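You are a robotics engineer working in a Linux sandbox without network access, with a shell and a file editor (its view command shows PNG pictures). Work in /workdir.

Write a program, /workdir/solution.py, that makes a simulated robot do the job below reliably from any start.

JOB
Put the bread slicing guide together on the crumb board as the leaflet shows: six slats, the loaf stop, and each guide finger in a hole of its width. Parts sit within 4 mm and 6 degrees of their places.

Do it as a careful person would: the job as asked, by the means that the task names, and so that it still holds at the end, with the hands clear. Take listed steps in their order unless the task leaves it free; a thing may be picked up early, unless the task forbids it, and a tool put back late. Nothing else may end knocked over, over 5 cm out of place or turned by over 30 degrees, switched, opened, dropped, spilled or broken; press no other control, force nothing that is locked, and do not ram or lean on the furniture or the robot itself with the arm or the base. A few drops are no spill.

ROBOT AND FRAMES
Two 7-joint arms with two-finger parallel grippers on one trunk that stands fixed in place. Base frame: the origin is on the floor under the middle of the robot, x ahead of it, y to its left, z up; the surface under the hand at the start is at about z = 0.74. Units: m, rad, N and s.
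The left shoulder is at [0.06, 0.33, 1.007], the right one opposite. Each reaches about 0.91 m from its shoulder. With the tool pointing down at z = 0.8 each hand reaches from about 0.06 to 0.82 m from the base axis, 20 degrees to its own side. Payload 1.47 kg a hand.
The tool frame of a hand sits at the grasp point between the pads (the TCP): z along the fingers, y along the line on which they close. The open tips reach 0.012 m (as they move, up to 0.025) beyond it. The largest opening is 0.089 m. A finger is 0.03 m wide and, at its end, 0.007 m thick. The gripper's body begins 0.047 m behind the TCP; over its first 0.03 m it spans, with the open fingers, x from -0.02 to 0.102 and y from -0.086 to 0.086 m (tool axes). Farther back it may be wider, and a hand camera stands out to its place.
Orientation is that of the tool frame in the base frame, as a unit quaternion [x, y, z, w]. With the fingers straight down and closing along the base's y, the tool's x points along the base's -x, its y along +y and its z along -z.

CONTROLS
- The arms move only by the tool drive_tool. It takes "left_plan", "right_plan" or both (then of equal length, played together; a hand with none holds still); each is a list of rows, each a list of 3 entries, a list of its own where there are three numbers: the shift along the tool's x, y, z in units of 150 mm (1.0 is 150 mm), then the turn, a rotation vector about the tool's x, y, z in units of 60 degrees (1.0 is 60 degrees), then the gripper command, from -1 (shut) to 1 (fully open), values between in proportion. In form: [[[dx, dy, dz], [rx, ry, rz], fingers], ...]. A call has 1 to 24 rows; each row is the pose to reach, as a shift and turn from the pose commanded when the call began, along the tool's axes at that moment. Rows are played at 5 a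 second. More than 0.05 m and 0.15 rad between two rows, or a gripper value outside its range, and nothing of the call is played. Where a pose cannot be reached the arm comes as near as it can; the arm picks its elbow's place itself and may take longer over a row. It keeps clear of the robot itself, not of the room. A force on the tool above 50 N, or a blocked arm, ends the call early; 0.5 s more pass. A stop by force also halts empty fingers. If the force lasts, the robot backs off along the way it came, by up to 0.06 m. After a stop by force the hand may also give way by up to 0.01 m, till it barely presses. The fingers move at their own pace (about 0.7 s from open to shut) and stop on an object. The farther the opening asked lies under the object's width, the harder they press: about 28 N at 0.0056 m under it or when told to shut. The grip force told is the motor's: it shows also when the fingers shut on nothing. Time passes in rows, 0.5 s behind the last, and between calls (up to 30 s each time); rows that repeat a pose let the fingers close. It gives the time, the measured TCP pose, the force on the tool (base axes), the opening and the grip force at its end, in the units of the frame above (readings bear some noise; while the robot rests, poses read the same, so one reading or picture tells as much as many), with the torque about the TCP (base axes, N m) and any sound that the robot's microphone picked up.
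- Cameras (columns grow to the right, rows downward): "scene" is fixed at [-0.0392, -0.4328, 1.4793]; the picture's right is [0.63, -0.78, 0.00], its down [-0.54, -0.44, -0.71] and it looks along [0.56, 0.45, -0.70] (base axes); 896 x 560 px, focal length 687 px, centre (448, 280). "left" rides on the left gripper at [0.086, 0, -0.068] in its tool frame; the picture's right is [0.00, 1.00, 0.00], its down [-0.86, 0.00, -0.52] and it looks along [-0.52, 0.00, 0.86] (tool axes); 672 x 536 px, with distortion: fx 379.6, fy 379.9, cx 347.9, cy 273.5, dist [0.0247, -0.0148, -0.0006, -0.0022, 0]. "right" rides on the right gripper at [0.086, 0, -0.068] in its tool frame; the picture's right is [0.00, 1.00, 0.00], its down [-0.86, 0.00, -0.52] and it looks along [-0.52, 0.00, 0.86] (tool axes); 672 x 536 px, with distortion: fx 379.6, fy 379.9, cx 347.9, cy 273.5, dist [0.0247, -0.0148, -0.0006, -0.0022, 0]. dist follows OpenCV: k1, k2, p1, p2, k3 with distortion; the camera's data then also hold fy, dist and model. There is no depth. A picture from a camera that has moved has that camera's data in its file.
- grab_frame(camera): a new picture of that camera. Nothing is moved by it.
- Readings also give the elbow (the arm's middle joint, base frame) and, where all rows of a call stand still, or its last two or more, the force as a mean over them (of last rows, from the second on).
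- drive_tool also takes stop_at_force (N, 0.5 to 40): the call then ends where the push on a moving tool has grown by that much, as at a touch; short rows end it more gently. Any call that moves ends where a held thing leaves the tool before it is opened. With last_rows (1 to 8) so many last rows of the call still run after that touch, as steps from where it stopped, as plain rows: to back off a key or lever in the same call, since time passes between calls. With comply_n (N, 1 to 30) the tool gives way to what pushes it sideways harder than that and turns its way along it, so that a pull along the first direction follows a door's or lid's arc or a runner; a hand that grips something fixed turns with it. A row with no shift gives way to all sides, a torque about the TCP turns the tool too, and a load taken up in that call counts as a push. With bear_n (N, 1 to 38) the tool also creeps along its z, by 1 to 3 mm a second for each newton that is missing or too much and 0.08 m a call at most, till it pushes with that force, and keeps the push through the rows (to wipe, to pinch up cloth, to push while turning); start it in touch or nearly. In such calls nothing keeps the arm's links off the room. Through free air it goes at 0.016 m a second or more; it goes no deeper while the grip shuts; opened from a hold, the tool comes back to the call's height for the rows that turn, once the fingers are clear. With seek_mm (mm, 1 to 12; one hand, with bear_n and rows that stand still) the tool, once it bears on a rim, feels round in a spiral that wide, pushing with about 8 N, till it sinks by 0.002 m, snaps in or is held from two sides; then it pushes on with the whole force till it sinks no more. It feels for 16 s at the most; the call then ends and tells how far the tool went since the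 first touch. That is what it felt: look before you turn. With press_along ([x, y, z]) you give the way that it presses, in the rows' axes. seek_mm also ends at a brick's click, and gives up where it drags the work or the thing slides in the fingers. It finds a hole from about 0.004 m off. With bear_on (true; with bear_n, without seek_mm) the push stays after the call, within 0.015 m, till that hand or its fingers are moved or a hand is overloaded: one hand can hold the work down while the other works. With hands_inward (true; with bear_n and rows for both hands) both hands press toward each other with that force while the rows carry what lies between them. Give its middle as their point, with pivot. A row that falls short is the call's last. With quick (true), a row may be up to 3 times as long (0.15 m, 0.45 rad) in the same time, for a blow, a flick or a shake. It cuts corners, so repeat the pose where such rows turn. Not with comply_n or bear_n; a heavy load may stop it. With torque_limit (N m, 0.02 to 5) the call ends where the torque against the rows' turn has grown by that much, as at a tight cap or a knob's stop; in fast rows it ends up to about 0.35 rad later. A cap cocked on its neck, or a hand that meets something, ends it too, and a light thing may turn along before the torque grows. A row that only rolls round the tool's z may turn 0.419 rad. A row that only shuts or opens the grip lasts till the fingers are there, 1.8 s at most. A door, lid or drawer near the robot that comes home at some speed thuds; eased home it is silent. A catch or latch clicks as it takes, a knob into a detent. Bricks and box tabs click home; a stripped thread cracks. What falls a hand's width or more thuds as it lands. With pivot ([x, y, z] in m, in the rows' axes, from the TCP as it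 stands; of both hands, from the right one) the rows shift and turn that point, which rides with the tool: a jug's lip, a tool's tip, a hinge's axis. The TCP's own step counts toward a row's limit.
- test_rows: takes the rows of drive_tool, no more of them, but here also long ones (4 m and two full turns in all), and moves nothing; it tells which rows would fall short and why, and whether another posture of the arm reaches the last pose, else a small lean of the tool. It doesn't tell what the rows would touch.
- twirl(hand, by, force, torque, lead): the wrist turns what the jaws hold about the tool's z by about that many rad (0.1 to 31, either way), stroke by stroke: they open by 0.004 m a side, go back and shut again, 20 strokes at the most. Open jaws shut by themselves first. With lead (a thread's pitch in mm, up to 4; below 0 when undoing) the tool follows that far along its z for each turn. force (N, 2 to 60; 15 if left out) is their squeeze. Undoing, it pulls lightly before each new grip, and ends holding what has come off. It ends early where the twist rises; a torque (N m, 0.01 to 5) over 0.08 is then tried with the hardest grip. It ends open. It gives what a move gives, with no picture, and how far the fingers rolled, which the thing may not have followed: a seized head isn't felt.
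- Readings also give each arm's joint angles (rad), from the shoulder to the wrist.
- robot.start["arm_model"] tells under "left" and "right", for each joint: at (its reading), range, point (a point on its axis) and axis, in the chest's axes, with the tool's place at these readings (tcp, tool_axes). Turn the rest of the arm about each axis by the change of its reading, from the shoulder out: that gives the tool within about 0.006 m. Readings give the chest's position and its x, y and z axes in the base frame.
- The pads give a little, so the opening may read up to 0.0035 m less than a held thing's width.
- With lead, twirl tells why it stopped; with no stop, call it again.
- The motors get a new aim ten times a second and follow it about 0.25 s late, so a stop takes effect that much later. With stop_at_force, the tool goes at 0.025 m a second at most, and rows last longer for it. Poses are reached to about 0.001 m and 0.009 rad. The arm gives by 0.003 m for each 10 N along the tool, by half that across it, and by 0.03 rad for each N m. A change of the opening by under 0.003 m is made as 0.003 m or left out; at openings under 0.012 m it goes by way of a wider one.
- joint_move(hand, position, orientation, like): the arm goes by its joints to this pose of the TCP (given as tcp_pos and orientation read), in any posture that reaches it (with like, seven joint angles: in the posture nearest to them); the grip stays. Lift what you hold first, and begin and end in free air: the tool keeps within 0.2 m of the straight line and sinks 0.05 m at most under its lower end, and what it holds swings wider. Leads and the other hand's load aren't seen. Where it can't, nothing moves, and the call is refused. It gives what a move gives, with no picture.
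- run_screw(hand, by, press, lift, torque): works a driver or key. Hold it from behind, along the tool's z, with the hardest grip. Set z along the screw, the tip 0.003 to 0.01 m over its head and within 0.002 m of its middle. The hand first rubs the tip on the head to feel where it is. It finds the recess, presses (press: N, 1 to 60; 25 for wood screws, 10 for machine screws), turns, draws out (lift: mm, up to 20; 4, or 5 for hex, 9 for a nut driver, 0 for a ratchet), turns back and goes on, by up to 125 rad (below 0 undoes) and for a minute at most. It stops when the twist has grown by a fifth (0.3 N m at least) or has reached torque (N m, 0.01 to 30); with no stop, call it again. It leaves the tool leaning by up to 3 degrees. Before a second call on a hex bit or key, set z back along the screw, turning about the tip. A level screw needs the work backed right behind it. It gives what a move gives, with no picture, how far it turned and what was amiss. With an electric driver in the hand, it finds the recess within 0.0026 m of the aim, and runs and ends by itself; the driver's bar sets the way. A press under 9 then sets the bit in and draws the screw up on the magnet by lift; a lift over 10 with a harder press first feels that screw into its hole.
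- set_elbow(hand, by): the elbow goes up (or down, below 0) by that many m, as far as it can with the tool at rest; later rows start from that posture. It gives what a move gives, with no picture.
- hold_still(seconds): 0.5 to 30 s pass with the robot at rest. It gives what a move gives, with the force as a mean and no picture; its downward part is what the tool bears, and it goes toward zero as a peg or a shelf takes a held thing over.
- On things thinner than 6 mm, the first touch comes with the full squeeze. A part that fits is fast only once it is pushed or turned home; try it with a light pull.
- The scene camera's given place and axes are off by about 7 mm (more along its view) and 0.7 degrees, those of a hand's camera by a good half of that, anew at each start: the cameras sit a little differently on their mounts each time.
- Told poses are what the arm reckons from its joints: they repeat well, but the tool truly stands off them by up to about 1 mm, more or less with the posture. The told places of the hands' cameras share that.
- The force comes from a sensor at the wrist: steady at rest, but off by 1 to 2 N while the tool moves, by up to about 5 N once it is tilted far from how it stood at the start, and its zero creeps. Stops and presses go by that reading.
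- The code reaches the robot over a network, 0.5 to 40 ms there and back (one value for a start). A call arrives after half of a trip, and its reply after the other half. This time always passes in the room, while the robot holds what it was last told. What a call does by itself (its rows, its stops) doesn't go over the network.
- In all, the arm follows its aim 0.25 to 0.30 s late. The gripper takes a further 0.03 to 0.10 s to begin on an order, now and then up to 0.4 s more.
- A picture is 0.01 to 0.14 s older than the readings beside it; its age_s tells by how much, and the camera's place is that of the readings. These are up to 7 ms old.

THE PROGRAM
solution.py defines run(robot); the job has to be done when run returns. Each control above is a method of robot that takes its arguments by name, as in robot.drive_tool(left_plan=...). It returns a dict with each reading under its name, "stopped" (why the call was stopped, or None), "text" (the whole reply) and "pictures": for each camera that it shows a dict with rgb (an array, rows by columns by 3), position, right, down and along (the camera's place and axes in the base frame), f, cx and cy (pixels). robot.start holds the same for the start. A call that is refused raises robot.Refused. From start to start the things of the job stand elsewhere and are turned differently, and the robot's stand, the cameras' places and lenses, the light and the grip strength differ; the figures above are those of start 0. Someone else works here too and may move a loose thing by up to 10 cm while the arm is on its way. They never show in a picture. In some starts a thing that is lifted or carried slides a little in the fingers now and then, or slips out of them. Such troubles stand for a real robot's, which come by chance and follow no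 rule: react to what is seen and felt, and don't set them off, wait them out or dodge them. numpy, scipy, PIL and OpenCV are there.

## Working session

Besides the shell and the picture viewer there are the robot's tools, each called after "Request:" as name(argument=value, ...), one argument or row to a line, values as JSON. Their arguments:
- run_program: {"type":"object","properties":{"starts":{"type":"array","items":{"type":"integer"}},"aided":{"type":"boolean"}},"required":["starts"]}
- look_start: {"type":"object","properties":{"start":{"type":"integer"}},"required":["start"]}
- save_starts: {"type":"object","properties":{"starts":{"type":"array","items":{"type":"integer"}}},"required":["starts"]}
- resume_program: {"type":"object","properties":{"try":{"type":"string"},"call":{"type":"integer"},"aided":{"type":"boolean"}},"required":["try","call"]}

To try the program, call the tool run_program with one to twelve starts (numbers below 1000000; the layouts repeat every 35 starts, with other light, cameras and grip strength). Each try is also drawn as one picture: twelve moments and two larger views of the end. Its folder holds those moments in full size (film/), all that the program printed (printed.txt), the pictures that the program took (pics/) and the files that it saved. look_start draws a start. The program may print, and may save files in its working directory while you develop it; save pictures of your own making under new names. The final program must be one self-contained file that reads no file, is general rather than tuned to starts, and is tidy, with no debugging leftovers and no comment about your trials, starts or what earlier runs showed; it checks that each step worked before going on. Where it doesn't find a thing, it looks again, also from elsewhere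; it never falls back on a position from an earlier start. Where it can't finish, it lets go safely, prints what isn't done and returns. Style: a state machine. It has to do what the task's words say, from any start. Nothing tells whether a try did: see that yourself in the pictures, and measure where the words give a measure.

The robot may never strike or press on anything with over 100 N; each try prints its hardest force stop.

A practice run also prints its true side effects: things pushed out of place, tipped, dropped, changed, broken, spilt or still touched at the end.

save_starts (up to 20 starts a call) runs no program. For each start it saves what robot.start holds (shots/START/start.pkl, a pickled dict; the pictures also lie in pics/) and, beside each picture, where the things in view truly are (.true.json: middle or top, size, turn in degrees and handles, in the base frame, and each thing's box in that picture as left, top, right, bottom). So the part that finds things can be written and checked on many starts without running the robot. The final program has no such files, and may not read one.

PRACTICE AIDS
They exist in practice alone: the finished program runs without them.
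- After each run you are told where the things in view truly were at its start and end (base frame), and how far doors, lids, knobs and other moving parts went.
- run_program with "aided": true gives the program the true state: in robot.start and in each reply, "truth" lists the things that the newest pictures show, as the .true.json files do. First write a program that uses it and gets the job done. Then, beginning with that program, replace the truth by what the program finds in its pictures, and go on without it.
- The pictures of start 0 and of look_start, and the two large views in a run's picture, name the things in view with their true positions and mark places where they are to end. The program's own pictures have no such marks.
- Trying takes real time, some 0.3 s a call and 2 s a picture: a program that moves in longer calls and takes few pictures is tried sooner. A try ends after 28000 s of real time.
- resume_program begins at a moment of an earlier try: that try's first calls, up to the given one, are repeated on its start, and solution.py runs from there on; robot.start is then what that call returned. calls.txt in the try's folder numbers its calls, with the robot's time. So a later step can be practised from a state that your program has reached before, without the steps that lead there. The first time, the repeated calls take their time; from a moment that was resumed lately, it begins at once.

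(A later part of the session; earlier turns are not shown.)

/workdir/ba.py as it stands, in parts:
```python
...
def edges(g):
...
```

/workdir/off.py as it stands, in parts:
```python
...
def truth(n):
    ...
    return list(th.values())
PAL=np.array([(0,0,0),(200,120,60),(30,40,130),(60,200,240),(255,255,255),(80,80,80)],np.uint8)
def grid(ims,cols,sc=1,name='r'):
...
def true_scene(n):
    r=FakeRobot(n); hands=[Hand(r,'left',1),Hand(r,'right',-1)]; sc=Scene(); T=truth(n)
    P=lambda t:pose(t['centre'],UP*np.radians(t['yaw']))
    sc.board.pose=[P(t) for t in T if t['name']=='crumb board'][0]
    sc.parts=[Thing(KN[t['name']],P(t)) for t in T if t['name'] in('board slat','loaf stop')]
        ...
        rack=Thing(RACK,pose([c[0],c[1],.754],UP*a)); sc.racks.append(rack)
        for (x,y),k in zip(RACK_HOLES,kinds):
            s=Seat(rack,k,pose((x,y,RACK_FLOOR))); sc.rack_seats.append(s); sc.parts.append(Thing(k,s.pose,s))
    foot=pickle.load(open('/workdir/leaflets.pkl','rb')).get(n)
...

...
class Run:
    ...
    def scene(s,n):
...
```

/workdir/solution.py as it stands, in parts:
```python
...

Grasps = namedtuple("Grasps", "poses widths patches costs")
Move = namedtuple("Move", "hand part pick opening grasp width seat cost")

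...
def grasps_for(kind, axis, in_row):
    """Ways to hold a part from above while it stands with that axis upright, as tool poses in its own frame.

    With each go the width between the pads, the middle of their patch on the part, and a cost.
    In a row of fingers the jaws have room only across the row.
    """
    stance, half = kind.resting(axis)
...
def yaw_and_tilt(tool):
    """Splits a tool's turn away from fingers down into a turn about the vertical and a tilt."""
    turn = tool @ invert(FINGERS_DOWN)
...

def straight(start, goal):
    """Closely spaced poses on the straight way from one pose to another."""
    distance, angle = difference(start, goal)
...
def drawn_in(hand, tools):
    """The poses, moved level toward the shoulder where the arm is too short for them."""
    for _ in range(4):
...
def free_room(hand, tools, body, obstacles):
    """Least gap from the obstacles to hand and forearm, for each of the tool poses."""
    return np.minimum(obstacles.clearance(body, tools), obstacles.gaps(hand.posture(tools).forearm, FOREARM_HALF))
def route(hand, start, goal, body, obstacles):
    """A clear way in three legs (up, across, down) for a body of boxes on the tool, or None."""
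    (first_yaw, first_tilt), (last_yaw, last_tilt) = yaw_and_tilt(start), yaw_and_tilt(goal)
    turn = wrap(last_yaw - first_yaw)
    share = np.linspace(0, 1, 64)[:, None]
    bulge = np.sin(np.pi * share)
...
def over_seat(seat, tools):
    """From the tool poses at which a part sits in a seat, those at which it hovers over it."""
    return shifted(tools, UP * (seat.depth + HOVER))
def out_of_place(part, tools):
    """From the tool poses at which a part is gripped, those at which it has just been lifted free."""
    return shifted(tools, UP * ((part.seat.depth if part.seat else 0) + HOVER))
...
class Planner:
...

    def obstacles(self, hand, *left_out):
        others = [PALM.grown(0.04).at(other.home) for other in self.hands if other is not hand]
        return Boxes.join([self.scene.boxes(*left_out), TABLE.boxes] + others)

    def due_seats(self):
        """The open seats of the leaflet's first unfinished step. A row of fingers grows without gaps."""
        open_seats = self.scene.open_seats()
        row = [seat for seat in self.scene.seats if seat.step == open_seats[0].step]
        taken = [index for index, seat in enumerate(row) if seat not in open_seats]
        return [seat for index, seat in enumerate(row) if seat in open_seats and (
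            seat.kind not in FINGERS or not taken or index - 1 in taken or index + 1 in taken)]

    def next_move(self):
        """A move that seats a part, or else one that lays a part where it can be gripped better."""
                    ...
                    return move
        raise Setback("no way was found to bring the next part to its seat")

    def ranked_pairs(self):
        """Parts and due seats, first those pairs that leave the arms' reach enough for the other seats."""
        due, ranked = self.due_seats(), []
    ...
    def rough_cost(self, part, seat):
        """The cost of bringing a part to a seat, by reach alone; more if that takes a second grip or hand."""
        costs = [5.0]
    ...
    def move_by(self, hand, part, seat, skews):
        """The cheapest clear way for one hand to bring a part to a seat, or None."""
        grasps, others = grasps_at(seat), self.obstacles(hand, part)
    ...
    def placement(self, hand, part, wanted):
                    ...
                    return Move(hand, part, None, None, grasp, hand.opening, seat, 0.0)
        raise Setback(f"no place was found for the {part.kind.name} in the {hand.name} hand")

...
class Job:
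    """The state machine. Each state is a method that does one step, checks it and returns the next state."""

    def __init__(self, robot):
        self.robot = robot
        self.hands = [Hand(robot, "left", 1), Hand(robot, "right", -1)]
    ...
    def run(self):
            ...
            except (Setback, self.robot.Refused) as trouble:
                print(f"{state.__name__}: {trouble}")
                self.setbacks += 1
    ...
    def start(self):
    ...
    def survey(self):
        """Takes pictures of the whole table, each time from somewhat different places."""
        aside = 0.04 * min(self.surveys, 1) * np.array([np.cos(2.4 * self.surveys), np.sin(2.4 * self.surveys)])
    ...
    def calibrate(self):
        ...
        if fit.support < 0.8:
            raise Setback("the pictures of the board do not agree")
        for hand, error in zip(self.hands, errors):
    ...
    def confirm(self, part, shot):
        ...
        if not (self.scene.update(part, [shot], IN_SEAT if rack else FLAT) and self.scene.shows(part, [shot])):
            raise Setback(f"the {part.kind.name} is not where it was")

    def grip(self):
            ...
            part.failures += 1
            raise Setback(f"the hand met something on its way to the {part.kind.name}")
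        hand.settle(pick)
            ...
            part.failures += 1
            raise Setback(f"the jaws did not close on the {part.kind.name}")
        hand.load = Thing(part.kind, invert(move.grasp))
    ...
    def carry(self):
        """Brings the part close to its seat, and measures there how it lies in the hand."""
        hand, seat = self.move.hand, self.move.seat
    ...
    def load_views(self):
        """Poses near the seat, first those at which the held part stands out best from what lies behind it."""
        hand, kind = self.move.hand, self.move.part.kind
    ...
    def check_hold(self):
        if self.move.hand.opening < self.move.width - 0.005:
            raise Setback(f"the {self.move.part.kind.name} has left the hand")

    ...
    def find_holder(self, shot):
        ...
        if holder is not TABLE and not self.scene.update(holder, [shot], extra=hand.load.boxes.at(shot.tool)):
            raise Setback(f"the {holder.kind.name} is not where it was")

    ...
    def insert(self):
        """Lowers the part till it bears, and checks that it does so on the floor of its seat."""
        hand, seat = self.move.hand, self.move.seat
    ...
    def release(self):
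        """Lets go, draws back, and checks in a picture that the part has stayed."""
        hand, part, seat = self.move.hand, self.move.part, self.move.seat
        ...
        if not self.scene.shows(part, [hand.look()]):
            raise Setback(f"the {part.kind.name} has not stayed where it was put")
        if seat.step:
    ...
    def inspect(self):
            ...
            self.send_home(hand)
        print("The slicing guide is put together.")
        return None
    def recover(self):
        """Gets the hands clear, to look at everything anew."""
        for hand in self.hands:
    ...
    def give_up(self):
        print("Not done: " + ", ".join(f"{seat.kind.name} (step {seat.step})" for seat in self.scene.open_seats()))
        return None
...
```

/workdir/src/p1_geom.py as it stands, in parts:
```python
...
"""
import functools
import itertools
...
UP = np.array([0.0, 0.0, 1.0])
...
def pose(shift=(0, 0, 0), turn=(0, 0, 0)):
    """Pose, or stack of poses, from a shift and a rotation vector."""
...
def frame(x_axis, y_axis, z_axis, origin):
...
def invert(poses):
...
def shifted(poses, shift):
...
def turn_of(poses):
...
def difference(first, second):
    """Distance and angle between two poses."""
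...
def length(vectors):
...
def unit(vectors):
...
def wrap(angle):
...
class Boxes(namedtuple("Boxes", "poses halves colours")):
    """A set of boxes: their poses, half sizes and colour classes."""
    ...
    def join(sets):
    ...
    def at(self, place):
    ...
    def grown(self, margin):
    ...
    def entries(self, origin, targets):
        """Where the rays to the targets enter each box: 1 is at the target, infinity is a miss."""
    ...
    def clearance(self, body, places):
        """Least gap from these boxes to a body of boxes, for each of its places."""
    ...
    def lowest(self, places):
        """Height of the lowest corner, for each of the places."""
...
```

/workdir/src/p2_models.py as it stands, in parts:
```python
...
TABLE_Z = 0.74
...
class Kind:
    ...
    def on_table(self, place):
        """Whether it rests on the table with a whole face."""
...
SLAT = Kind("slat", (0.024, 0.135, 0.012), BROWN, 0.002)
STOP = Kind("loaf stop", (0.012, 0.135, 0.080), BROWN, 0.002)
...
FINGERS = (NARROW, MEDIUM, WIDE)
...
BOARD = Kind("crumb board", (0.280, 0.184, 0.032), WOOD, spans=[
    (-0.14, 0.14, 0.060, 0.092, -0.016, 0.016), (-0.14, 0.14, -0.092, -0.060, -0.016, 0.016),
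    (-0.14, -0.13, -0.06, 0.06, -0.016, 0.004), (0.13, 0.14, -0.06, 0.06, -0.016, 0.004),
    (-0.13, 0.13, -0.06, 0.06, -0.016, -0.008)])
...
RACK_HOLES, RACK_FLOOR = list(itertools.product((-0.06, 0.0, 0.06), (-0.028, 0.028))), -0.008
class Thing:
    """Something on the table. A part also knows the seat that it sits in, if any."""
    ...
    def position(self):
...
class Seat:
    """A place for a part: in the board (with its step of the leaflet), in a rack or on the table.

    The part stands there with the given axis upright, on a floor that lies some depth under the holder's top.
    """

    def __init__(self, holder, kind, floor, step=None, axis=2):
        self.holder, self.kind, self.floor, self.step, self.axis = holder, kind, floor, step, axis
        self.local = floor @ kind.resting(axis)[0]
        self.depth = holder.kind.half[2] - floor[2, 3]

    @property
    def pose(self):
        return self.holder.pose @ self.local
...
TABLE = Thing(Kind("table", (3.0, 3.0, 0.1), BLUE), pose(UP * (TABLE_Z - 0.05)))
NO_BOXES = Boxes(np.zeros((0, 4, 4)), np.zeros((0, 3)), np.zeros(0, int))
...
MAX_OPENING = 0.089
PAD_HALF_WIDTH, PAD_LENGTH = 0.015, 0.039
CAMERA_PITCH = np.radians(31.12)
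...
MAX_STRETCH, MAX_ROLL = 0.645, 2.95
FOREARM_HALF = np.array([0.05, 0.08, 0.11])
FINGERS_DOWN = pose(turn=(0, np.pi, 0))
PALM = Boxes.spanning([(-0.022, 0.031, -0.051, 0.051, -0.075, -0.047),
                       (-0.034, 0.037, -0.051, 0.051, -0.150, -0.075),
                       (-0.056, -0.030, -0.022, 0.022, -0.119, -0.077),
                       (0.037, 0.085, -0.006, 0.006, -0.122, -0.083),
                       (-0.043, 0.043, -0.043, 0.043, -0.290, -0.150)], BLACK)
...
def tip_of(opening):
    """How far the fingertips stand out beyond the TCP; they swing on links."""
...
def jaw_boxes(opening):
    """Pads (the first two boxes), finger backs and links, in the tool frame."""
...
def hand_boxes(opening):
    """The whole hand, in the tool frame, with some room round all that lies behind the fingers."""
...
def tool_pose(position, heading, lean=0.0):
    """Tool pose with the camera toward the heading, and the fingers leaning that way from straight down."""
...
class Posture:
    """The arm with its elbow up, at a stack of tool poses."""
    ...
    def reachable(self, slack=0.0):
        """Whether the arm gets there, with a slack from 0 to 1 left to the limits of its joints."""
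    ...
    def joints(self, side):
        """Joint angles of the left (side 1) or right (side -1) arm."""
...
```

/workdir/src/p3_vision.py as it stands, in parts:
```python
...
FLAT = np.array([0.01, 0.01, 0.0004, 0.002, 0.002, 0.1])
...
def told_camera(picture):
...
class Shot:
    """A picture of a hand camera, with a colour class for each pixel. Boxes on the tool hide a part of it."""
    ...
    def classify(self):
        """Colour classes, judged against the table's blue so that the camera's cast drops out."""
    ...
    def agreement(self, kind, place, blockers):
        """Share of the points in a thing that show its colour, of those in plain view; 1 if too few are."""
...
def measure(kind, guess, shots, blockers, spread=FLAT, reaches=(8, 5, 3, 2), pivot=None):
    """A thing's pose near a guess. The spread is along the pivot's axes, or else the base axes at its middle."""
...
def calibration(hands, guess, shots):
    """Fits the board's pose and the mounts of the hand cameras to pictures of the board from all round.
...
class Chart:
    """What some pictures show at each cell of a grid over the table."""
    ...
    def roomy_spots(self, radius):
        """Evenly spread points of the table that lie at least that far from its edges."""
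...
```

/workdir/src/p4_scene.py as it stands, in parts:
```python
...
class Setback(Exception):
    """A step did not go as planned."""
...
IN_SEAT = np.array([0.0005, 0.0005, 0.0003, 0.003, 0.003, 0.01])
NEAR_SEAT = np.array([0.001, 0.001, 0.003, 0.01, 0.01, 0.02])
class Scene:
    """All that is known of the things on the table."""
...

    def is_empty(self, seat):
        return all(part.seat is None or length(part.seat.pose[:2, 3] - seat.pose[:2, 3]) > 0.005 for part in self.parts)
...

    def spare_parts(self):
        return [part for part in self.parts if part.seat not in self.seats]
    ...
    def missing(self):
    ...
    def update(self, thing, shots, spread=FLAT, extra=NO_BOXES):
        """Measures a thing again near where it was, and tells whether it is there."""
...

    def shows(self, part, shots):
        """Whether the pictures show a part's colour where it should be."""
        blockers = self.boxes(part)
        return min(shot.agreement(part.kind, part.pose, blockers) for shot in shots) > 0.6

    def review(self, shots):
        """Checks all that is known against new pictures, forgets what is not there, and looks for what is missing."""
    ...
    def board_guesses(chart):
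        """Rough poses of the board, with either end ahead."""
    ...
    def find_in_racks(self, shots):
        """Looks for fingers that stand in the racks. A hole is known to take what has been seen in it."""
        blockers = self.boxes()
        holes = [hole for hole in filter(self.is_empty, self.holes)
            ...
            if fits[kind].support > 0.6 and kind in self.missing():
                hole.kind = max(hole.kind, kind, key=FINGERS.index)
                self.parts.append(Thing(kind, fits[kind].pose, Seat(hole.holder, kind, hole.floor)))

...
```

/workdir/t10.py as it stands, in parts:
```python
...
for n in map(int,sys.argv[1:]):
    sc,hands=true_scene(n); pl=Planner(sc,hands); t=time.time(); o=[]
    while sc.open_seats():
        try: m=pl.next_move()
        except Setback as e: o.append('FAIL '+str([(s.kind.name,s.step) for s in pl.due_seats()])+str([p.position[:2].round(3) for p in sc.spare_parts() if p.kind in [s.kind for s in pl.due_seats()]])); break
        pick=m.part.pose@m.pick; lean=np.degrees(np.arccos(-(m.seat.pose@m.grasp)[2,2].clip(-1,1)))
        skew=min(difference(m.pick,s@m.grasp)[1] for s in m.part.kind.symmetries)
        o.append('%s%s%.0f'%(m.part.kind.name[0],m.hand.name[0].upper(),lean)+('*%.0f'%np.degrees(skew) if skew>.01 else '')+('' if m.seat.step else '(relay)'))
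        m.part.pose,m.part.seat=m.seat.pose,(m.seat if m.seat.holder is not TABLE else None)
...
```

```bash
cd /workdir && sed -n 1,70p runs/009_start1/dev.txt | cut -c1-220; ls runs/009_start1; cat slides.py jams.py t11.py
```

```text
[2 7s] start (0.0) 
[20 28s] survey (0.3) 
[35 63s] calibrate (3.3) 
[35 63s] locate (5.3) board [644.37 172.71 755.81   0.02  -0.03 -85.94] parts 19
[37 77s] choose (0.5) left slat at [0.567, -0.105, 0.746] -> step 2 [-88.   0.] lean 0 cost 0.49 open 0.054000000000000006 grasp [ 0.    0.   22.42] skew 0
[39 81s]   measure slat [-0.54 -0.07  0.07  0.01  0.    0.12] support 0.87 of 36
[41 84s] approach (0.1) 
[50 93s] grip (0.0) width 24.0 joints off [-0.38  0.11  0.62 -0.03 -0.59  0.09  0.28]
[51 95s]   T NEW board slat [0.567, -0.105, 0.882] yaw -4.0 tilt 0
[52 98s]   T NEW board slat [0.64, 0.261, 0.882] yaw -86.0 tilt 1
[53 98s]   T held [ 1.01 -0.58 23.01] believed [-0.    0.   22.42] tilt 1
[53 98s]   measure slat [ 0.09  0.63 -0.53  0.29 -0.01 -0.14] support 0.86 of 36
[53 98s]   measure crumb board [ 0.04  0.34 -0.12  0.02  0.03 -0.01] support 1.00 of 222
[53 98s] carry (0.7) 
[54 100s]   T NEW board slat [0.638, 0.26, 0.786] yaw -86.0 tilt 0
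[55 100s]   T held [ 0.36 -0.19 22.7 ] believed [ 0.63  0.09 22.95] tilt 0
[55 100s]   measure crumb board [ 0.17  0.11 -0.29  0.01 -0.02 -0.02] support 1.00 of 119
[58 103s] align (0.1) 
[59 105s]   feel: off goal [-0.13 -0.38  4.46] force [-0.6 -0.5  0.3] width 24.0
[59 105s] insert (0.0) 
[62 108s] release (0.1) 
[64 115s] choose (0.4) left slat at [0.477, 0.026, 0.746] -> step 2 [-49.   0.] lean 10 cost 1.01 open 0.054000000000000006 grasp [-0.   -4.33 24.64] skew 0
[68 121s]   measure slat [-0.26 -0.15 -0.12 -0.01  0.   -0.07] support 0.91 of 38
[70 124s] approach (0.1) 
[79 134s] grip (0.0) width 24.0 joints off [-0.72  0.17  0.79 -0.05 -0.82  0.2   0.35]
[80 136s]   T NEW board slat [0.477, 0.026, 0.882] yaw 146.0 tilt 0
[81 138s]   T NEW board slat [0.645, 0.173, 0.88] yaw 95.0 tilt 0
[82 138s]   T held [-0.26  0.16 25.37] believed [-0.02  0.   25.02] tilt 0
[82 138s]   measure slat [ 0.07  0.05  0.09 -0.53 -0.02 -0.01] support 0.98 of 31
[82 138s]   measure crumb board [-0.44 -0.16  0.08  0.    0.02  0.04] support 1.00 of 239
[82 138s] carry (0.7) 
[83 140s]   T NEW board slat [0.641, 0.222, 0.881] yaw 94.0 tilt 0
[84 142s]   T NEW board slat [0.64, 0.222, 0.785] yaw 94.0 tilt 0
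[85 142s]   T held [-0.97 -0.16 25.24] believed [ 0.05  0.07 24.94] tilt 0
[85 142s]   measure crumb board [ 0.37 -0.05  0.1   0.01 -0.06 -0.02] support 0.99 of 144
[88 144s] align (0.1) 
[89 146s]   feel: off goal [ 0.24 -0.55  4.34] force [-0.4 -0.5  0.5] width 24.0
[89 146s] insert (0.0) 
[92 149s] release (0.0) 
[94 156s] choose (0.3) left slat at [0.477, 0.178, 0.746] -> step 2 [-10.   0.] lean 10 cost 0.99 open 0.054000000000000006 grasp [-0.   -4.33 24.64] skew 0
[98 161s]   measure slat [-0.11 -0.32 -0.07 -0.01 -0.   -0.  ] support 0.96 of 40
[100 164s] approach (0.1) 
[109 173s] grip (0.0) width 24.0 joints off [-0.06 -0.    0.06  0.    0.27 -0.01  0.03]
[110 175s]   T NEW board slat [0.477, 0.178, 0.882] yaw 37.0 tilt 0
[111 177s]   T NEW board slat [0.648, 0.132, 0.881] yaw 94.0 tilt 0
[112 177s]   T held [ 0.04 -0.05 24.4 ] believed [-0.02  0.   25.02] tilt 0
[112 177s]   measure slat [ 0.08  0.39  0.24 -0.26 -0.02 -0.02] support 0.99 of 41
[112 177s]   measure crumb board [ 0.12  0.01 -0.22  0.01  0.   -0.01] support 1.00 of 261
[112 177s] carry (0.8) 
[113 179s]   T NEW board slat [0.643, 0.183, 0.882] yaw 94.0 tilt 0
[114 181s]   T NEW board slat [0.643, 0.183, 0.785] yaw 94.0 tilt 0
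[115 181s]   T held [ 0.28 -0.53 24.96] believed [ 0.4   0.08 24.85] tilt 0
[115 181s]   measure crumb board [-0.21 -0.13 -0.01  0.02 -0.03 -0.  ] support 1.00 of 161
[118 183s] align (0.1) 
[119 185s]   feel: off goal [ 0.23 -0.2   4.23] force [-0.2 -0.6  0.2] width 24.0
[119 185s] insert (0.0) 
[122 188s] release (0.1) 
[122 188s] choose (0.5) left slat at [0.458, 0.4, 0.746] -> step 2 [29.  0.] lean 10 cost 0.98 open 0.04400000000000001 grasp [-0.   -4.33 24.64] skew 0
[126 195s]   measure slat [-0.03  0.1  -0.06  0.01 -0.   -0.14] support 0.87 of 36
[128 198s] approach (0.1) 
[137 207s] grip (0.0) width 24.0 joints off [ 0.1   0.   -0.1  -0.    0.3   0.   -0.02]
[138 209s]   T NEW board slat [0.458, 0.4, 0.881] yaw 170.0 tilt 0
[139 213s]   T NEW board slat [0.649, 0.093, 0.881] yaw -86.0 tilt 1
[140 213s]   T held [-0.18  0.25 25.17] believed [-0.02  0.   25.02] tilt 1
[140 213s]   measure slat [ 0.1   0.28 -0.19 -0.   -0.01 -0.09] support 1.00 of 41
[140 213s]   measure crumb board [ 0.24  0.19 -0.18  0.   -0.    0.01] support 1.00 of 265
[140 213s] carry (0.7) 
[141 214s]   T NEW board slat [0.647, 0.144, 0.881] yaw -86.0 tilt 0
[142 216s]   T NEW board slat [0.647, 0.144, 0.786] yaw -86.0 tilt 0
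[143 216s]   T held [ 0.29 -0.48 25.43] believed [ 0.23  0.1  25.26] tilt 0
calls.txt
dev.txt
film
film.png
pics
pics.pkl
printed.txt
solution.py
import re,sys,glob,numpy as np
for f in sorted(glob.glob(f'runs/{sys.argv[1]}_start*/dev.txt'),key=lambda f:int(f.split('start')[1].split('/')[0])):
    out=[];cur=None;first=None
    for l in open(f):
        if 'choose' in l and ' at ' in l and 'open None' not in l: cur=l.split(') ')[1].split(' at ')[0]; first=None
        m=re.search(r'T held \[(.*?)\] believed \[(.*?)\] tilt (\S+)',l)
        if m:
            a,b=(np.array(x.split(),float) for x in m.groups()[:2])
            if first is None: first=b; last=b
            if np.abs(a-last).max()>1.8: out.append(f"{l.split(']')[0]}] {cur} d={(a-last).round(1)} tilt {m.group(3)}"); last=a
    print(f.split('/')[1],len(out)); [print('    ',o) for o in out[:7]]
import re,sys,glob,numpy as np
H={}
for f in sorted(glob.glob(f'runs/{sys.argv[1]}_start*/dev.txt')):
    cur=None; st=None
    L=open(f).read().split('\n')
    for i,l in enumerate(L):
        if 'choose' in l and ' at ' in l: cur=l.split(') ')[1].split(' at ')[0]
        m=re.search(r'feel: off goal \[(.*?)\] force \[(.*?)\]',l)
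        if m and 'insert' in L[i+1]+L[min(i+2,len(L)-1)]+L[min(i+3,len(L)-1)]:
            v=np.array(m.group(1).split(),float); H.setdefault(cur.split(' ',1)[1],[]).append(v[2])
            if v[2]>7 or v[2]<1.5: print(f[5:-8],l.split()[0],cur,v,m.group(2))
for k,v in H.items(): print(k,len(v),np.percentile(v,[0,10,50,90,100]).round(1))
exec(open('/workdir/off.py').read())
R=Run('009_start6'); shots=R.between(0,36); 
for h in R.hands: h.mount_error=R.P[-1 if h.name==R.P[-1]['hand'] else [i for i,p in enumerate(R.P) if p['hand']==h.name][-1]]['mount_error']
chart=Chart(shots); free=chart.outside(R.scene(R.P[-1]['n']).board.pose,BOARD.half)
solid = chart.near_table * free * (1 - chart.bare(0)) * np.minimum(chart.count(0, PALE, WOOD, BROWN) + 0.9, 1)
grid([cv2.cvtColor((np.clip(x,0,1)*255).astype(np.uint8)[::-1,::-1].copy(),cv2.COLOR_GRAY2BGR) for x in (solid,chart.bare(0),chart.table)]+[cv2.resize(x,(420,250)) for x in (bgr(shots[1]),bgr(shots[2]),bgr(shots[5]),PAL[shots[1].classes],PAL[shots[2].classes],PAL[shots[5].classes])],3)
```

```bash
cd /workdir && cat > src/p5_plan.py <<'EOF'


# ---------------------------------------------------------------- planning

TRAVEL_Z = 0.875
HOVER = 0.008
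RELEASE_ROOM = 0.008
LEAST_GAP = 0.0012
MAX_TILT = np.radians(62)
REGRIP_COST = 2.5

# Turns (yaw, roll) of the tool against a part's faces. Being light, a loose part follows the closing jaws.
SQUARE = ((0.0, 0.0),)
ASKEW = tuple(itertools.product(np.radians(np.arange(-50, 51, 10)), np.radians((0, -10, 10))))

# Ways to put a part on the table, the best first: its upright axis, and a roll from which it falls flat.
STANCES = {SLAT: ((2, 0), (0, 0.7), (0, -0.7)), STOP: ((2, 0), (1, 0), (0, 0)),
           **dict.fromkeys(FINGERS, ((2, 0), (0, 0), (1, 0)))}

Grasps = namedtuple("Grasps", "poses widths patches costs")
Move = namedtuple("Move", "hand part pick opening grasp width seat cost")


@functools.lru_cache(maxsize=None)
def grasps_for(kind, axis, in_row):
    """Ways to hold a part from above while it stands with that axis upright, as tool poses in its own frame.

    With each go the width between the pads, the middle of their patch on the part, and a cost.
    In a row of fingers the jaws have room only across the row.
    """
    stance, half = kind.resting(axis)
    pad = np.array(list(itertools.product(np.arange(-9.5, 10) / 10 * PAD_HALF_WIDTH, [0],
                                          np.arange(-25.5, 0) / 26 * PAD_LENGTH)))
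    cell = 2 * PAD_HALF_WIDTH * PAD_LENGTH / len(pad)
    sets = []
    for heading in np.pi / 2 * np.arange(0, 4, 2 if in_row else 1):
        ahead = np.array([np.cos(heading), np.sin(heading), 0])
        width, span = 2 * np.abs(np.cross(UP, ahead)) @ half, np.abs(ahead) @ half
        if width > MAX_OPENING - RELEASE_ROOM:
            continue
        offsets = np.arange(-12, 13) * max(0.002, span / 8)
        lean, depth, offset = np.array(list(itertools.product(
            np.radians(np.arange(-30, 61, 10)), (0.0085, 0.013, 0.019, 0.026), offsets))).T
        height = 2 * half[2] - depth + PAD_HALF_WIDTH * np.abs(np.sin(lean))
        tips = invert(stance) @ tool_pose(offset[:, None] * ahead + height[:, None] * UP, heading, lean)
        points = pad @ np.swapaxes(tips[:, :3, :3], 1, 2) + tips[:, None, :3, 3]
        touching = (np.abs(points) < kind.half - 0.0005).all(2)
        area = np.maximum(touching.sum(1), 0.1) * cell
        patches = (points * touching[..., None]).sum(1) * cell / area[:, None]
        poses = tips @ pose(-UP * tip_of(width))
        costs = (0.4 * np.abs(lean) + 0.8 * np.maximum(-lean, 0) + 60e-6 / area
                 + 8 * length((patches @ stance[:3, :3].T)[:, :2]) + 4 * np.abs(offset))
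        behind = Boxes(*(field[4:] for field in hand_boxes(width + 0.004)))
        good = (area > 45e-6) & (depth < 2 * half[2] - 0.002) & (kind.boxes.clearance(behind, poses) > 0)
        sets.append([field[good] for field in (poses, np.full(len(poses), width), patches, costs)])
    return Grasps(*(np.concatenate(field) for field in zip(*sets)))


def yaw_and_tilt(tool):
    """Splits a tool's turn away from fingers down into a turn about the vertical and a tilt."""
    turn = tool @ invert(FINGERS_DOWN)
    yaw = np.arctan2(turn[1, 0] - turn[0, 1], turn[0, 0] + turn[1, 1])
    return yaw, turn_of(pose(turn=-UP * yaw) @ turn)


def straight(start, goal):
    """Closely spaced poses on the straight way from one pose to another."""
    distance, angle = difference(start, goal)
    shares = np.linspace(0, 1, int(max(distance / 0.008, angle / 0.04)) + 2)[:, None]
    turns = pose(turn=shares * turn_of(invert(start) @ goal))
    return shifted(start @ turns, shares * (goal[:3, 3] - start[:3, 3]))


def drawn_in(hand, tools):
    """The poses, moved level toward the shoulder where the arm is too short for them."""
    for _ in range(4):
        span = hand.posture(tools).wrist - hand.shoulder
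        level = span * [1, 1, 0]
        excess = length(level) - np.sqrt(np.maximum((MAX_STRETCH - 0.001) ** 2 - span[..., 2] ** 2, 0))
        tools = shifted(tools, -np.maximum(excess, 0)[..., None] * unit(level))
    return tools


def raised(tools, body, height=TRAVEL_Z):
    """The poses, moved straight up till a body of boxes on the tool is over a height."""
    return shifted(tools, np.multiply.outer(np.maximum(height - body.lowest(tools), 0), UP))


def free_room(hand, tools, body, obstacles):
    """Least gap from the obstacles to hand and forearm, for each of the tool poses."""
    return np.minimum(obstacles.clearance(body, tools), obstacles.gaps(hand.posture(tools).forearm, FOREARM_HALF))


def route(hand, start, goal, body, obstacles, low=False):
    """A clear way in three legs (up, across, down) for a body of boxes on the tool, or None.

    The gap that it keeps shrinks toward its ends. A load is carried low, so that it could not fall far.
    """
    (first_yaw, first_tilt), (last_yaw, last_tilt) = yaw_and_tilt(start), yaw_and_tilt(goal)
    turn = wrap(last_yaw - first_yaw)
    share = np.linspace(0, 1, 64)[:, None]
    bulge = np.sin(np.pi * share)
    line = start[:3, 3] + share * (goal[:3, 3] - start[:3, 3])
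    tilts = first_tilt + share * (last_tilt - first_tilt)
    heights = TRAVEL_Z + np.array((-0.08, -0.04, 0, 0.05) if low else (0, 0.05, -0.04, -0.08))
    for detour, height, sweep in itertools.product((0, 0.5, 1), heights, (turn, turn - np.copysign(2 * np.pi, turn))):
        places = line + 0.1 * detour * bulge * unit((hand.shoulder - line) * [1, 1, 0])
        across = pose(places, UP * (first_yaw + share * sweep)) @ pose(turn=tilts * (1 - detour * bulge)) @ FINGERS_DOWN
        across = raised(across, body, height)
        legs = [drawn_in(hand, leg) for leg in (straight(start, across[0]), across, straight(across[-1], goal))]
        path = np.concatenate(legs)
        if hand.posture(path).reachable().all():
            gone, left = (length((path - end)[:, :2, 3]) + 0.1 * difference(end, path)[1] for end in (start, goal))
            needed = np.minimum(np.minimum(0.5 * gone - 0.001, 0.4 * left + 0.0005), 0.012)
            if (free_room(hand, path, body, obstacles) > needed).all():
                return legs
    return None


def over_seat(seat, tools):
    """From the tool poses at which a part sits in a seat, those at which it hovers over it."""
    return shifted(tools, UP * (seat.depth + HOVER))


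def out_of_place(part, tools):
    """From the tool poses at which a part is gripped, those at which it has just been lifted free."""
    if part.seat:
        return over_seat(part.seat, tools)
    return shifted(tools, UP * (HOVER if part.kind.on_table(part.pose) else HOVER + 2 * BOARD.half[2]))


def clear_of(part, tool, opening):
    """From a tool pose with the jaws round a part, the one at which they have been drawn off it upward."""
    top = part.position[2] + np.abs(part.pose[2, :3]) @ part.kind.half
    way = UP - tool[2, 1] * tool[:3, 1]
    return shifted(tool, way / way[2] * max(top + 0.012 - jaw_boxes(opening).lowest(tool), 0))


def room_to_release(hand, tools, width, obstacles):
    return np.minimum(free_room(hand, tools, hand_boxes(width), obstacles),
                      obstacles.clearance(hand_boxes(width + RELEASE_ROOM), tools))


class Picks:
    """The tool poses at which a hand can take a part, with the number of the grasp and a cost for each."""

    def __init__(self, hand, part, grasps, skews, shunned):
        self.hand, self.part = hand, part
        sides = part.pose @ part.kind.symmetries[:, None]
        square = sides @ grasps.poses
        steep = square[..., 2, 2] < -np.cos(MAX_TILT)
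        square, numbers = square[steep], np.nonzero(steep)[1]
        patches = (sides @ pose(grasps.patches))[steep][:, :3, 3]
        found = []
        for yaw, roll in SQUARE if part.seat else skews:
            turn = pose(turn=UP * yaw) @ pose(turn=roll * unit(np.cross(square[:, :3, 1], UP)))
            tools = pose(patches) @ turn @ pose(-patches) @ square
            good = hand.reaches(tools) & hand.reaches(out_of_place(part, tools))
            costs = 0.3 * np.arccos(-tools[:, 2, 2].clip(-1, 1)) + 2 * abs(yaw) + 3 * abs(roll) + hand.strain(tools)
            found.append((tools[good], numbers[good], costs[good]))
        self.tools, self.numbers, self.costs = (np.concatenate(field) for field in zip(*found))
        for tool in shunned:
            self.costs += 0.7 * ((length((self.tools - tool)[:, :3, 3]) < 0.015)
                                 & ((self.tools[:, :3, :3] * tool[:3, :3]).sum((1, 2)) > 2.9))
        self.openings, self.rooms = np.zeros(len(self.tools)), np.full(len(self.tools), np.inf)

    def check_room(self, indices, width, others):
        """Works out for some of the poses the best opening to come down with, and the gap that it leaves."""
        indices = indices[np.isinf(self.rooms[indices])]
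        tools, everything = self.tools[indices], Boxes.join([others, self.part.boxes])
        openings = np.minimum(width + np.array([0.020, 0.014, 0.009, 0.006, 0.030, 0.042, 0.060]), MAX_OPENING)
        rooms = np.array([everything.clearance(jaw_boxes(opening), tools) for opening in openings])
        self.openings[indices] = openings[np.minimum(rooms, 0.005).argmax(0)]
        self.rooms[indices] = np.minimum(rooms.max(0), free_room(self.hand, tools, hand_boxes(width), others))


class Planner:
    """Chooses which part goes next, by which hand and which grasp, for the scene as it stands now.

    Shunned tool poses are those of earlier grips that came to nothing.
    """

    def __init__(self, scene, hands, shunned=()):
        self.scene, self.hands = scene, hands
        self.picks = functools.lru_cache(None)(
            lambda hand, part, hold, skews: Picks(hand, part, grasps_for(*hold), skews, shunned))
        self.place_costs = functools.lru_cache(None)(self.costs_at)

    def next_move(self):
        """A move that seats a part, or else one that lays a part where it can be gripped better. Strays go first."""
        pairs, strays = self.ranked_pairs(), self.scene.strays()
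        for parts in (strays, dict.fromkeys(part for part, _ in pairs if part not in strays)):
            chosen = [(part, seat) for part, seat in pairs if part in parts]
            firsts = [next(pair for pair in chosen if pair[0] is part) for part in dict(chosen)]
            for plan, options in ((self.best_move, chosen), (self.relay, firsts),
                                  (self.relay, [(part, None) for part in parts if not part.seat])):
                for skews, (part, seat) in itertools.product((SQUARE, ASKEW), options):
                    move = plan(part, seat, skews)
                    if move:
                        return move
        raise Setback("no way was found to bring the next part to its seat")

    def ranked_pairs(self):
        """Parts and due seats, first those pairs that leave the arms' reach enough for the other seats."""
        due, ranked = self.scene.due_seats(), []
        for kind in dict.fromkeys(seat.kind for seat in due):
            seats = [seat for seat in self.scene.open_seats() if seat.kind is kind]
            parts = [part for part in self.scene.spare_parts() if part.kind is kind]
            costs = np.array([[self.rough_cost(part, seat) for seat in seats] for part in parts])
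            for (row, part), (column, seat) in itertools.product(enumerate(parts), enumerate(seats)):
                if seat in due:
                    rest = np.delete(np.delete(costs, row, 0), column, 1)
                    total = costs[row, column] + rest[linear_sum_assignment(rest)].sum()
                    regret = total - costs[linear_sum_assignment(costs)].sum()
                    ranked.append((regret + 0.1 * costs[row, column], part, seat))
        return [(part, seat) for _, part, seat in sorted(ranked, key=lambda entry: entry[0])]

    def rough_cost(self, part, seat):
        """The cost of bringing a part to a seat, by reach alone; more if that takes a second grip or hand."""
        costs = [2 * REGRIP_COST]
        for hand in self.hands:
            if part.position[1] * hand.side > 0 and np.isfinite(self.place_costs(hand, seat)).any():
                costs.append(REGRIP_COST + length(part.position - hand.shoulder))
            costs.append(self.move_costs(hand, part, seat, SQUARE).min(initial=np.inf))
        return min(costs)

    @staticmethod
    def costs_at(hand, seat):
        """The cost of each grasp at a seat; infinite where the arm does not reach."""
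        grasps = grasps_for(*seat.hold)
        tools = seat.pose @ grasps.poses
        return np.where(hand.reaches(tools) & hand.reaches(over_seat(seat, tools)), grasps.costs + hand.strain(tools), np.inf)

    def move_costs(self, hand, part, seat, skews):
        """The cost of each pick for a seat; infinite where it is known not to work."""
        picks = self.picks(hand, part, seat.hold, skews)
        return np.where(picks.rooms > LEAST_GAP, picks.costs + self.place_costs(hand, seat)[picks.numbers], np.inf)

    def is_blocked(self, seat, part):
        return self.scene.boxes(part, seat.holder).gaps(seat.pose, seat.kind.half) < LEAST_GAP

    def best_move(self, part, seat, skews):
        moves = [] if self.is_blocked(seat, part) else [self.move_by(hand, part, seat, skews) for hand in self.hands]
        return min(filter(None, moves), key=lambda move: move.cost, default=None)

    def move_by(self, hand, part, seat, skews):
        """The cheapest clear way for one hand to bring a part to a seat, or None."""
        grasps, picks = grasps_for(*seat.hold), self.picks(hand, part, seat.hold, skews)
        costs, others = self.move_costs(hand, part, seat, skews), self.scene.obstacles(hand, part)
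        order, tries = np.argsort(costs)[:np.isfinite(costs).sum()], 0
        for batch in np.array_split(order, len(order) // 300 + 1):
            moves = []
            for width in np.unique(grasps.widths[picks.numbers[batch]]):
                chosen = batch[grasps.widths[picks.numbers[batch]] == width]
                picks.check_room(chosen, width, others)
                chosen = chosen[picks.rooms[chosen] > LEAST_GAP]
                rooms = room_to_release(hand, seat.pose @ grasps.poses[picks.numbers[chosen]], width, others)
                moves += [Move(hand, part, invert(part.pose) @ picks.tools[index], picks.openings[index],
                               grasps.poses[picks.numbers[index]], width, seat,
                               costs[index] + 0.0006 / room + 0.0006 / picks.rooms[index])
                          for index, room in zip(chosen, rooms) if room > LEAST_GAP]
            for move in sorted(moves, key=lambda move: move.cost)[:4]:
                if self.has_route(move, others):
                    return move
                tries += 1
            if tries > 12:
                break
        return None

    @staticmethod
    def has_route(move, others):
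        hand, part, pick = move.hand, move.part, move.part.pose @ move.pick
        loaded = Boxes.join([hand_boxes(move.width), part.kind.boxes.at(invert(move.grasp))])
        over = clear_of(part, pick, move.opening)
        return (route(hand, out_of_place(part, pick), over_seat(move.seat, move.seat.pose @ move.grasp), loaded, others)
                and route(hand, hand.gateway(over), over, hand_boxes(move.opening), Boxes.join([others, part.boxes])))

    def relay(self, part, seat, skews):
        """A move that puts a part down elsewhere on the table; with a seat, so that it can go there next."""
        for rest in self.resting_places(part):
            if not any((self.picks(hand, part, rest.hold, skews).rooms > LEAST_GAP).any() for hand in self.hands):
                continue
            resting = Thing(part.kind, rest.pose)
            if seat is None or self.rough_cost(resting, seat) < REGRIP_COST:
                first = self.best_move(part, rest, skews)
                if first and (seat is None or self.could_go_on(part, resting, seat)):
                    return first
        return None

    def could_go_on(self, part, resting, seat):
        parts = self.scene.parts
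        self.scene.parts = [resting if other is part else other for other in parts]
        move = self.best_move(resting, seat, SQUARE)
        self.scene.parts = parts
        return move is not None

    def resting_places(self, part):
        """Yields clear places on the table, stance by stance, first those with room and near the middle of the work."""
        kind, others = part.kind, self.scene.boxes(part)
        floors = pose(self.scene.chart.roomy_spots(0.09)[:, None], np.outer(np.pi * np.arange(4) / 4, UP)).reshape(-1, 4, 4)
        remoteness = length(floors[:, :3, 3] - self.scene.board.position * [0.8, 0.5, 1])
        for axis, roll in STANCES[kind]:
            stance, half = kind.resting(axis)
            tipped = floors @ pose(UP * half[1] * abs(np.sin(roll)), (roll, 0, 0))
            gaps = others.gaps(tipped @ stance, kind.half, enough=0.06)
            for index in np.argsort(remoteness - 3 * gaps)[:100]:
                if gaps[index] > 0.02:
                    yield Seat(TABLE, kind, invert(TABLE.pose) @ tipped[index], axis=axis)

    def placement(self, move, seats):
        """The move of a part that is in the hand, made to fit how it lies there: to one of the seats, or else the table."""
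        hand, part = move.hand, move.part
        others, grasps = self.scene.obstacles(hand), part.kind.symmetries @ invert(hand.load.pose)
        for seat in itertools.chain(seats, self.resting_places(part)):
            if seat.kind is part.kind and not self.is_blocked(seat, part):
                tools = seat.pose @ grasps
                good = ((tools[:, 2, 2] < -np.cos(MAX_TILT + 0.2)) & hand.posture(tools).reachable()
                        & (room_to_release(hand, tools, hand.opening, others) > 0.0002))
                for grasp in sorted(grasps[good], key=lambda grasp: difference(hand.pose, seat.pose @ grasp)[1]):
                    if route(hand, hand.pose, over_seat(seat, seat.pose @ grasp), hand.body(), others):
                        return move._replace(grasp=grasp, seat=seat)
        raise Setback(f"no place was found for the {part.kind.name} in the {hand.name} hand")
EOF
python - <<'EOF'
import re
p='/workdir/src/p2_models.py'; s=open(p).read()
s=s.replace('''    The part stands there with the given axis upright, on a floor that lies some depth under the holder's top.
    """

    def __init__(self, holder, kind, floor, step=None, axis=2):
        self.holder, self.kind, self.floor, self.step, self.axis = holder, kind, floor, step, axis
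        self.local = floor @ kind.resting(axis)[0]
        self.depth = holder.kind.half[2] - floor[2, 3]
''','''    The part stands there with the given axis upright, on a floor that lies some depth under the holder's top.
    Seats with the same hold allow the same grasps.
    """

    def __init__(self, holder, kind, floor, step=None, axis=2):
        self.holder, self.kind, self.floor, self.step = holder, kind, floor, step
        self.local = floor @ kind.resting(axis)[0]
        self.depth = max(holder.kind.half[2] - floor[2, 3], 0)
        self.hold = kind, axis, step is not None and kind in FINGERS
''')
open(p,'w').write(s)
p='/workdir/src/p4_scene.py'; s=open(p).read()
s=s.replace('''    def is_empty(self, seat):''','''    def obstacles(self, hand, *left_out):
        """What a hand has to keep clear of, while the other one waits at home."""
        waiting = PALM.grown(0.04).at(hand.partner.home)
        return Boxes.join([self.boxes(*left_out), TABLE.boxes, waiting])

    def is_empty(self, seat):''')
s=s.replace('''    def spare_parts(self):''','''    def due_seats(self):
        """The open seats of the leaflet's first unfinished step. A row of fingers grows without gaps."""
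        open_seats = self.open_seats()
        row = [seat for seat in self.seats if open_seats and seat.step == open_seats[0].step]
        taken = [index for index, seat in enumerate(row) if seat not in open_seats]
        return [seat for index, seat in enumerate(row) if seat in open_seats and (
            seat.kind not in FINGERS or not taken or index - 1 in taken or index + 1 in taken)]

    def spare_parts(self):''')
s=s.replace('''    def shows(self, part, shots):
        """Whether the pictures show a part's colour where it should be."""
        blockers = self.boxes(part)
        return min(shot.agreement(part.kind, part.pose, blockers) for shot in shots) > 0.6
''','''    def shows(self, part, shots, share=0.6):
        """Whether the pictures show a part's colour where it should be."""
        blockers = self.boxes(part)
        return min(shot.agreement(part.kind, part.pose, blockers) for shot in shots) > share
''')
s=s.replace('''        """Looks for fingers that stand in the racks. A hole is known to take what has been seen in it."""
''','''        """Looks for fingers that stand in the racks, and tells their widths apart by their edges."""
''').replace('''                hole.kind = max(hole.kind, kind, key=FINGERS.index)
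''','')
open(p,'w').write(s)
EOF
cat > src/p6_hand.py <<'EOF'


# ---------------------------------------------------------------- moving a hand

GATEWAY_Z = 1.02


class Hand:
    """One arm with its gripper and camera."""

    def __init__(self, robot, name, side):
        self.robot, self.name, self.side = robot, name, side
        self.shoulder = np.array(robot.start["chest position"]) + [0.06, 0.33 * side, 0]
        self.read(robot.start)
        self.asked_opening = MAX_OPENING
        self.load = self.partner = None
        self.told_mount = invert(self.pose) @ told_camera(robot.start["pictures"][name])
        self.mount_error = np.eye(4)
        self.table_tint, self.table_light = None, 110.0
        self.home = self.viewpoint(0.50, 0.45 * side)

    def read(self, reply):
        turn = Rotation.from_quat(reply[self.name + "_orientation"]).as_rotvec()
        self.pose = pose(reply[self.name + "_tcp_pos"], turn)
        self.opening = reply[self.name + "_gripper_width"]
        self.joints = np.array(reply[self.name + "_joint angles"])
        self.stopped = reply["stopped"]

    # ---- where it can be

    def body(self):
        """Boxes of the hand and of what it holds, in the tool frame."""
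        return Boxes.join([hand_boxes(self.opening), self.load.boxes if self.load else NO_BOXES])

    def posture(self, tools):
        return Posture(self.shoulder, tools)

    def reaches(self, tools):
        return self.posture(tools).reachable(slack=1)

    def strain(self, tools):
        """A cost that grows as the arm nears its full stretch."""
        return 4 * np.maximum(self.posture(tools).stretch - 0.6, 0)

    def heading_to(self, x, y):
        return np.arctan2(y - self.shoulder[1], x - self.shoulder[0])

    def viewpoint(self, x, y):
        """The tool pose at which the camera looks straight down from high over a spot."""
        tool = tool_pose((0, 0, 0), self.heading_to(x, y), CAMERA_PITCH)
        return drawn_in(self, shifted(tool, [x, y, 1.16] - (tool @ self.told_mount)[:3, 3]))

    def view_of(self, point, turn, lean):
        """The tool pose at which the camera looks at a point from close by, turned away from the arm's own heading."""
        tool = tool_pose((0, 0, 0), self.heading_to(*point[:2]) + turn, lean)
        camera = tool @ self.told_mount
        sight = camera[:3, 2] * (TABLE_Z + 0.27 - point[2]) / camera[2, 2]
        return drawn_in(self, shifted(tool, point + sight - camera[:3, 3]))

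    def gateway(self, tool):
        """A pose in free air near a tool pose, from which the arm can swing home and back by its joints."""
        posture = self.posture(tool)
        radius = np.clip(length((tool[:3, 3] - self.shoulder)[:2]), 0.35, 0.55)
        spot = self.shoulder[:2] + radius * np.array([np.cos(posture.heading), np.sin(posture.heading)])
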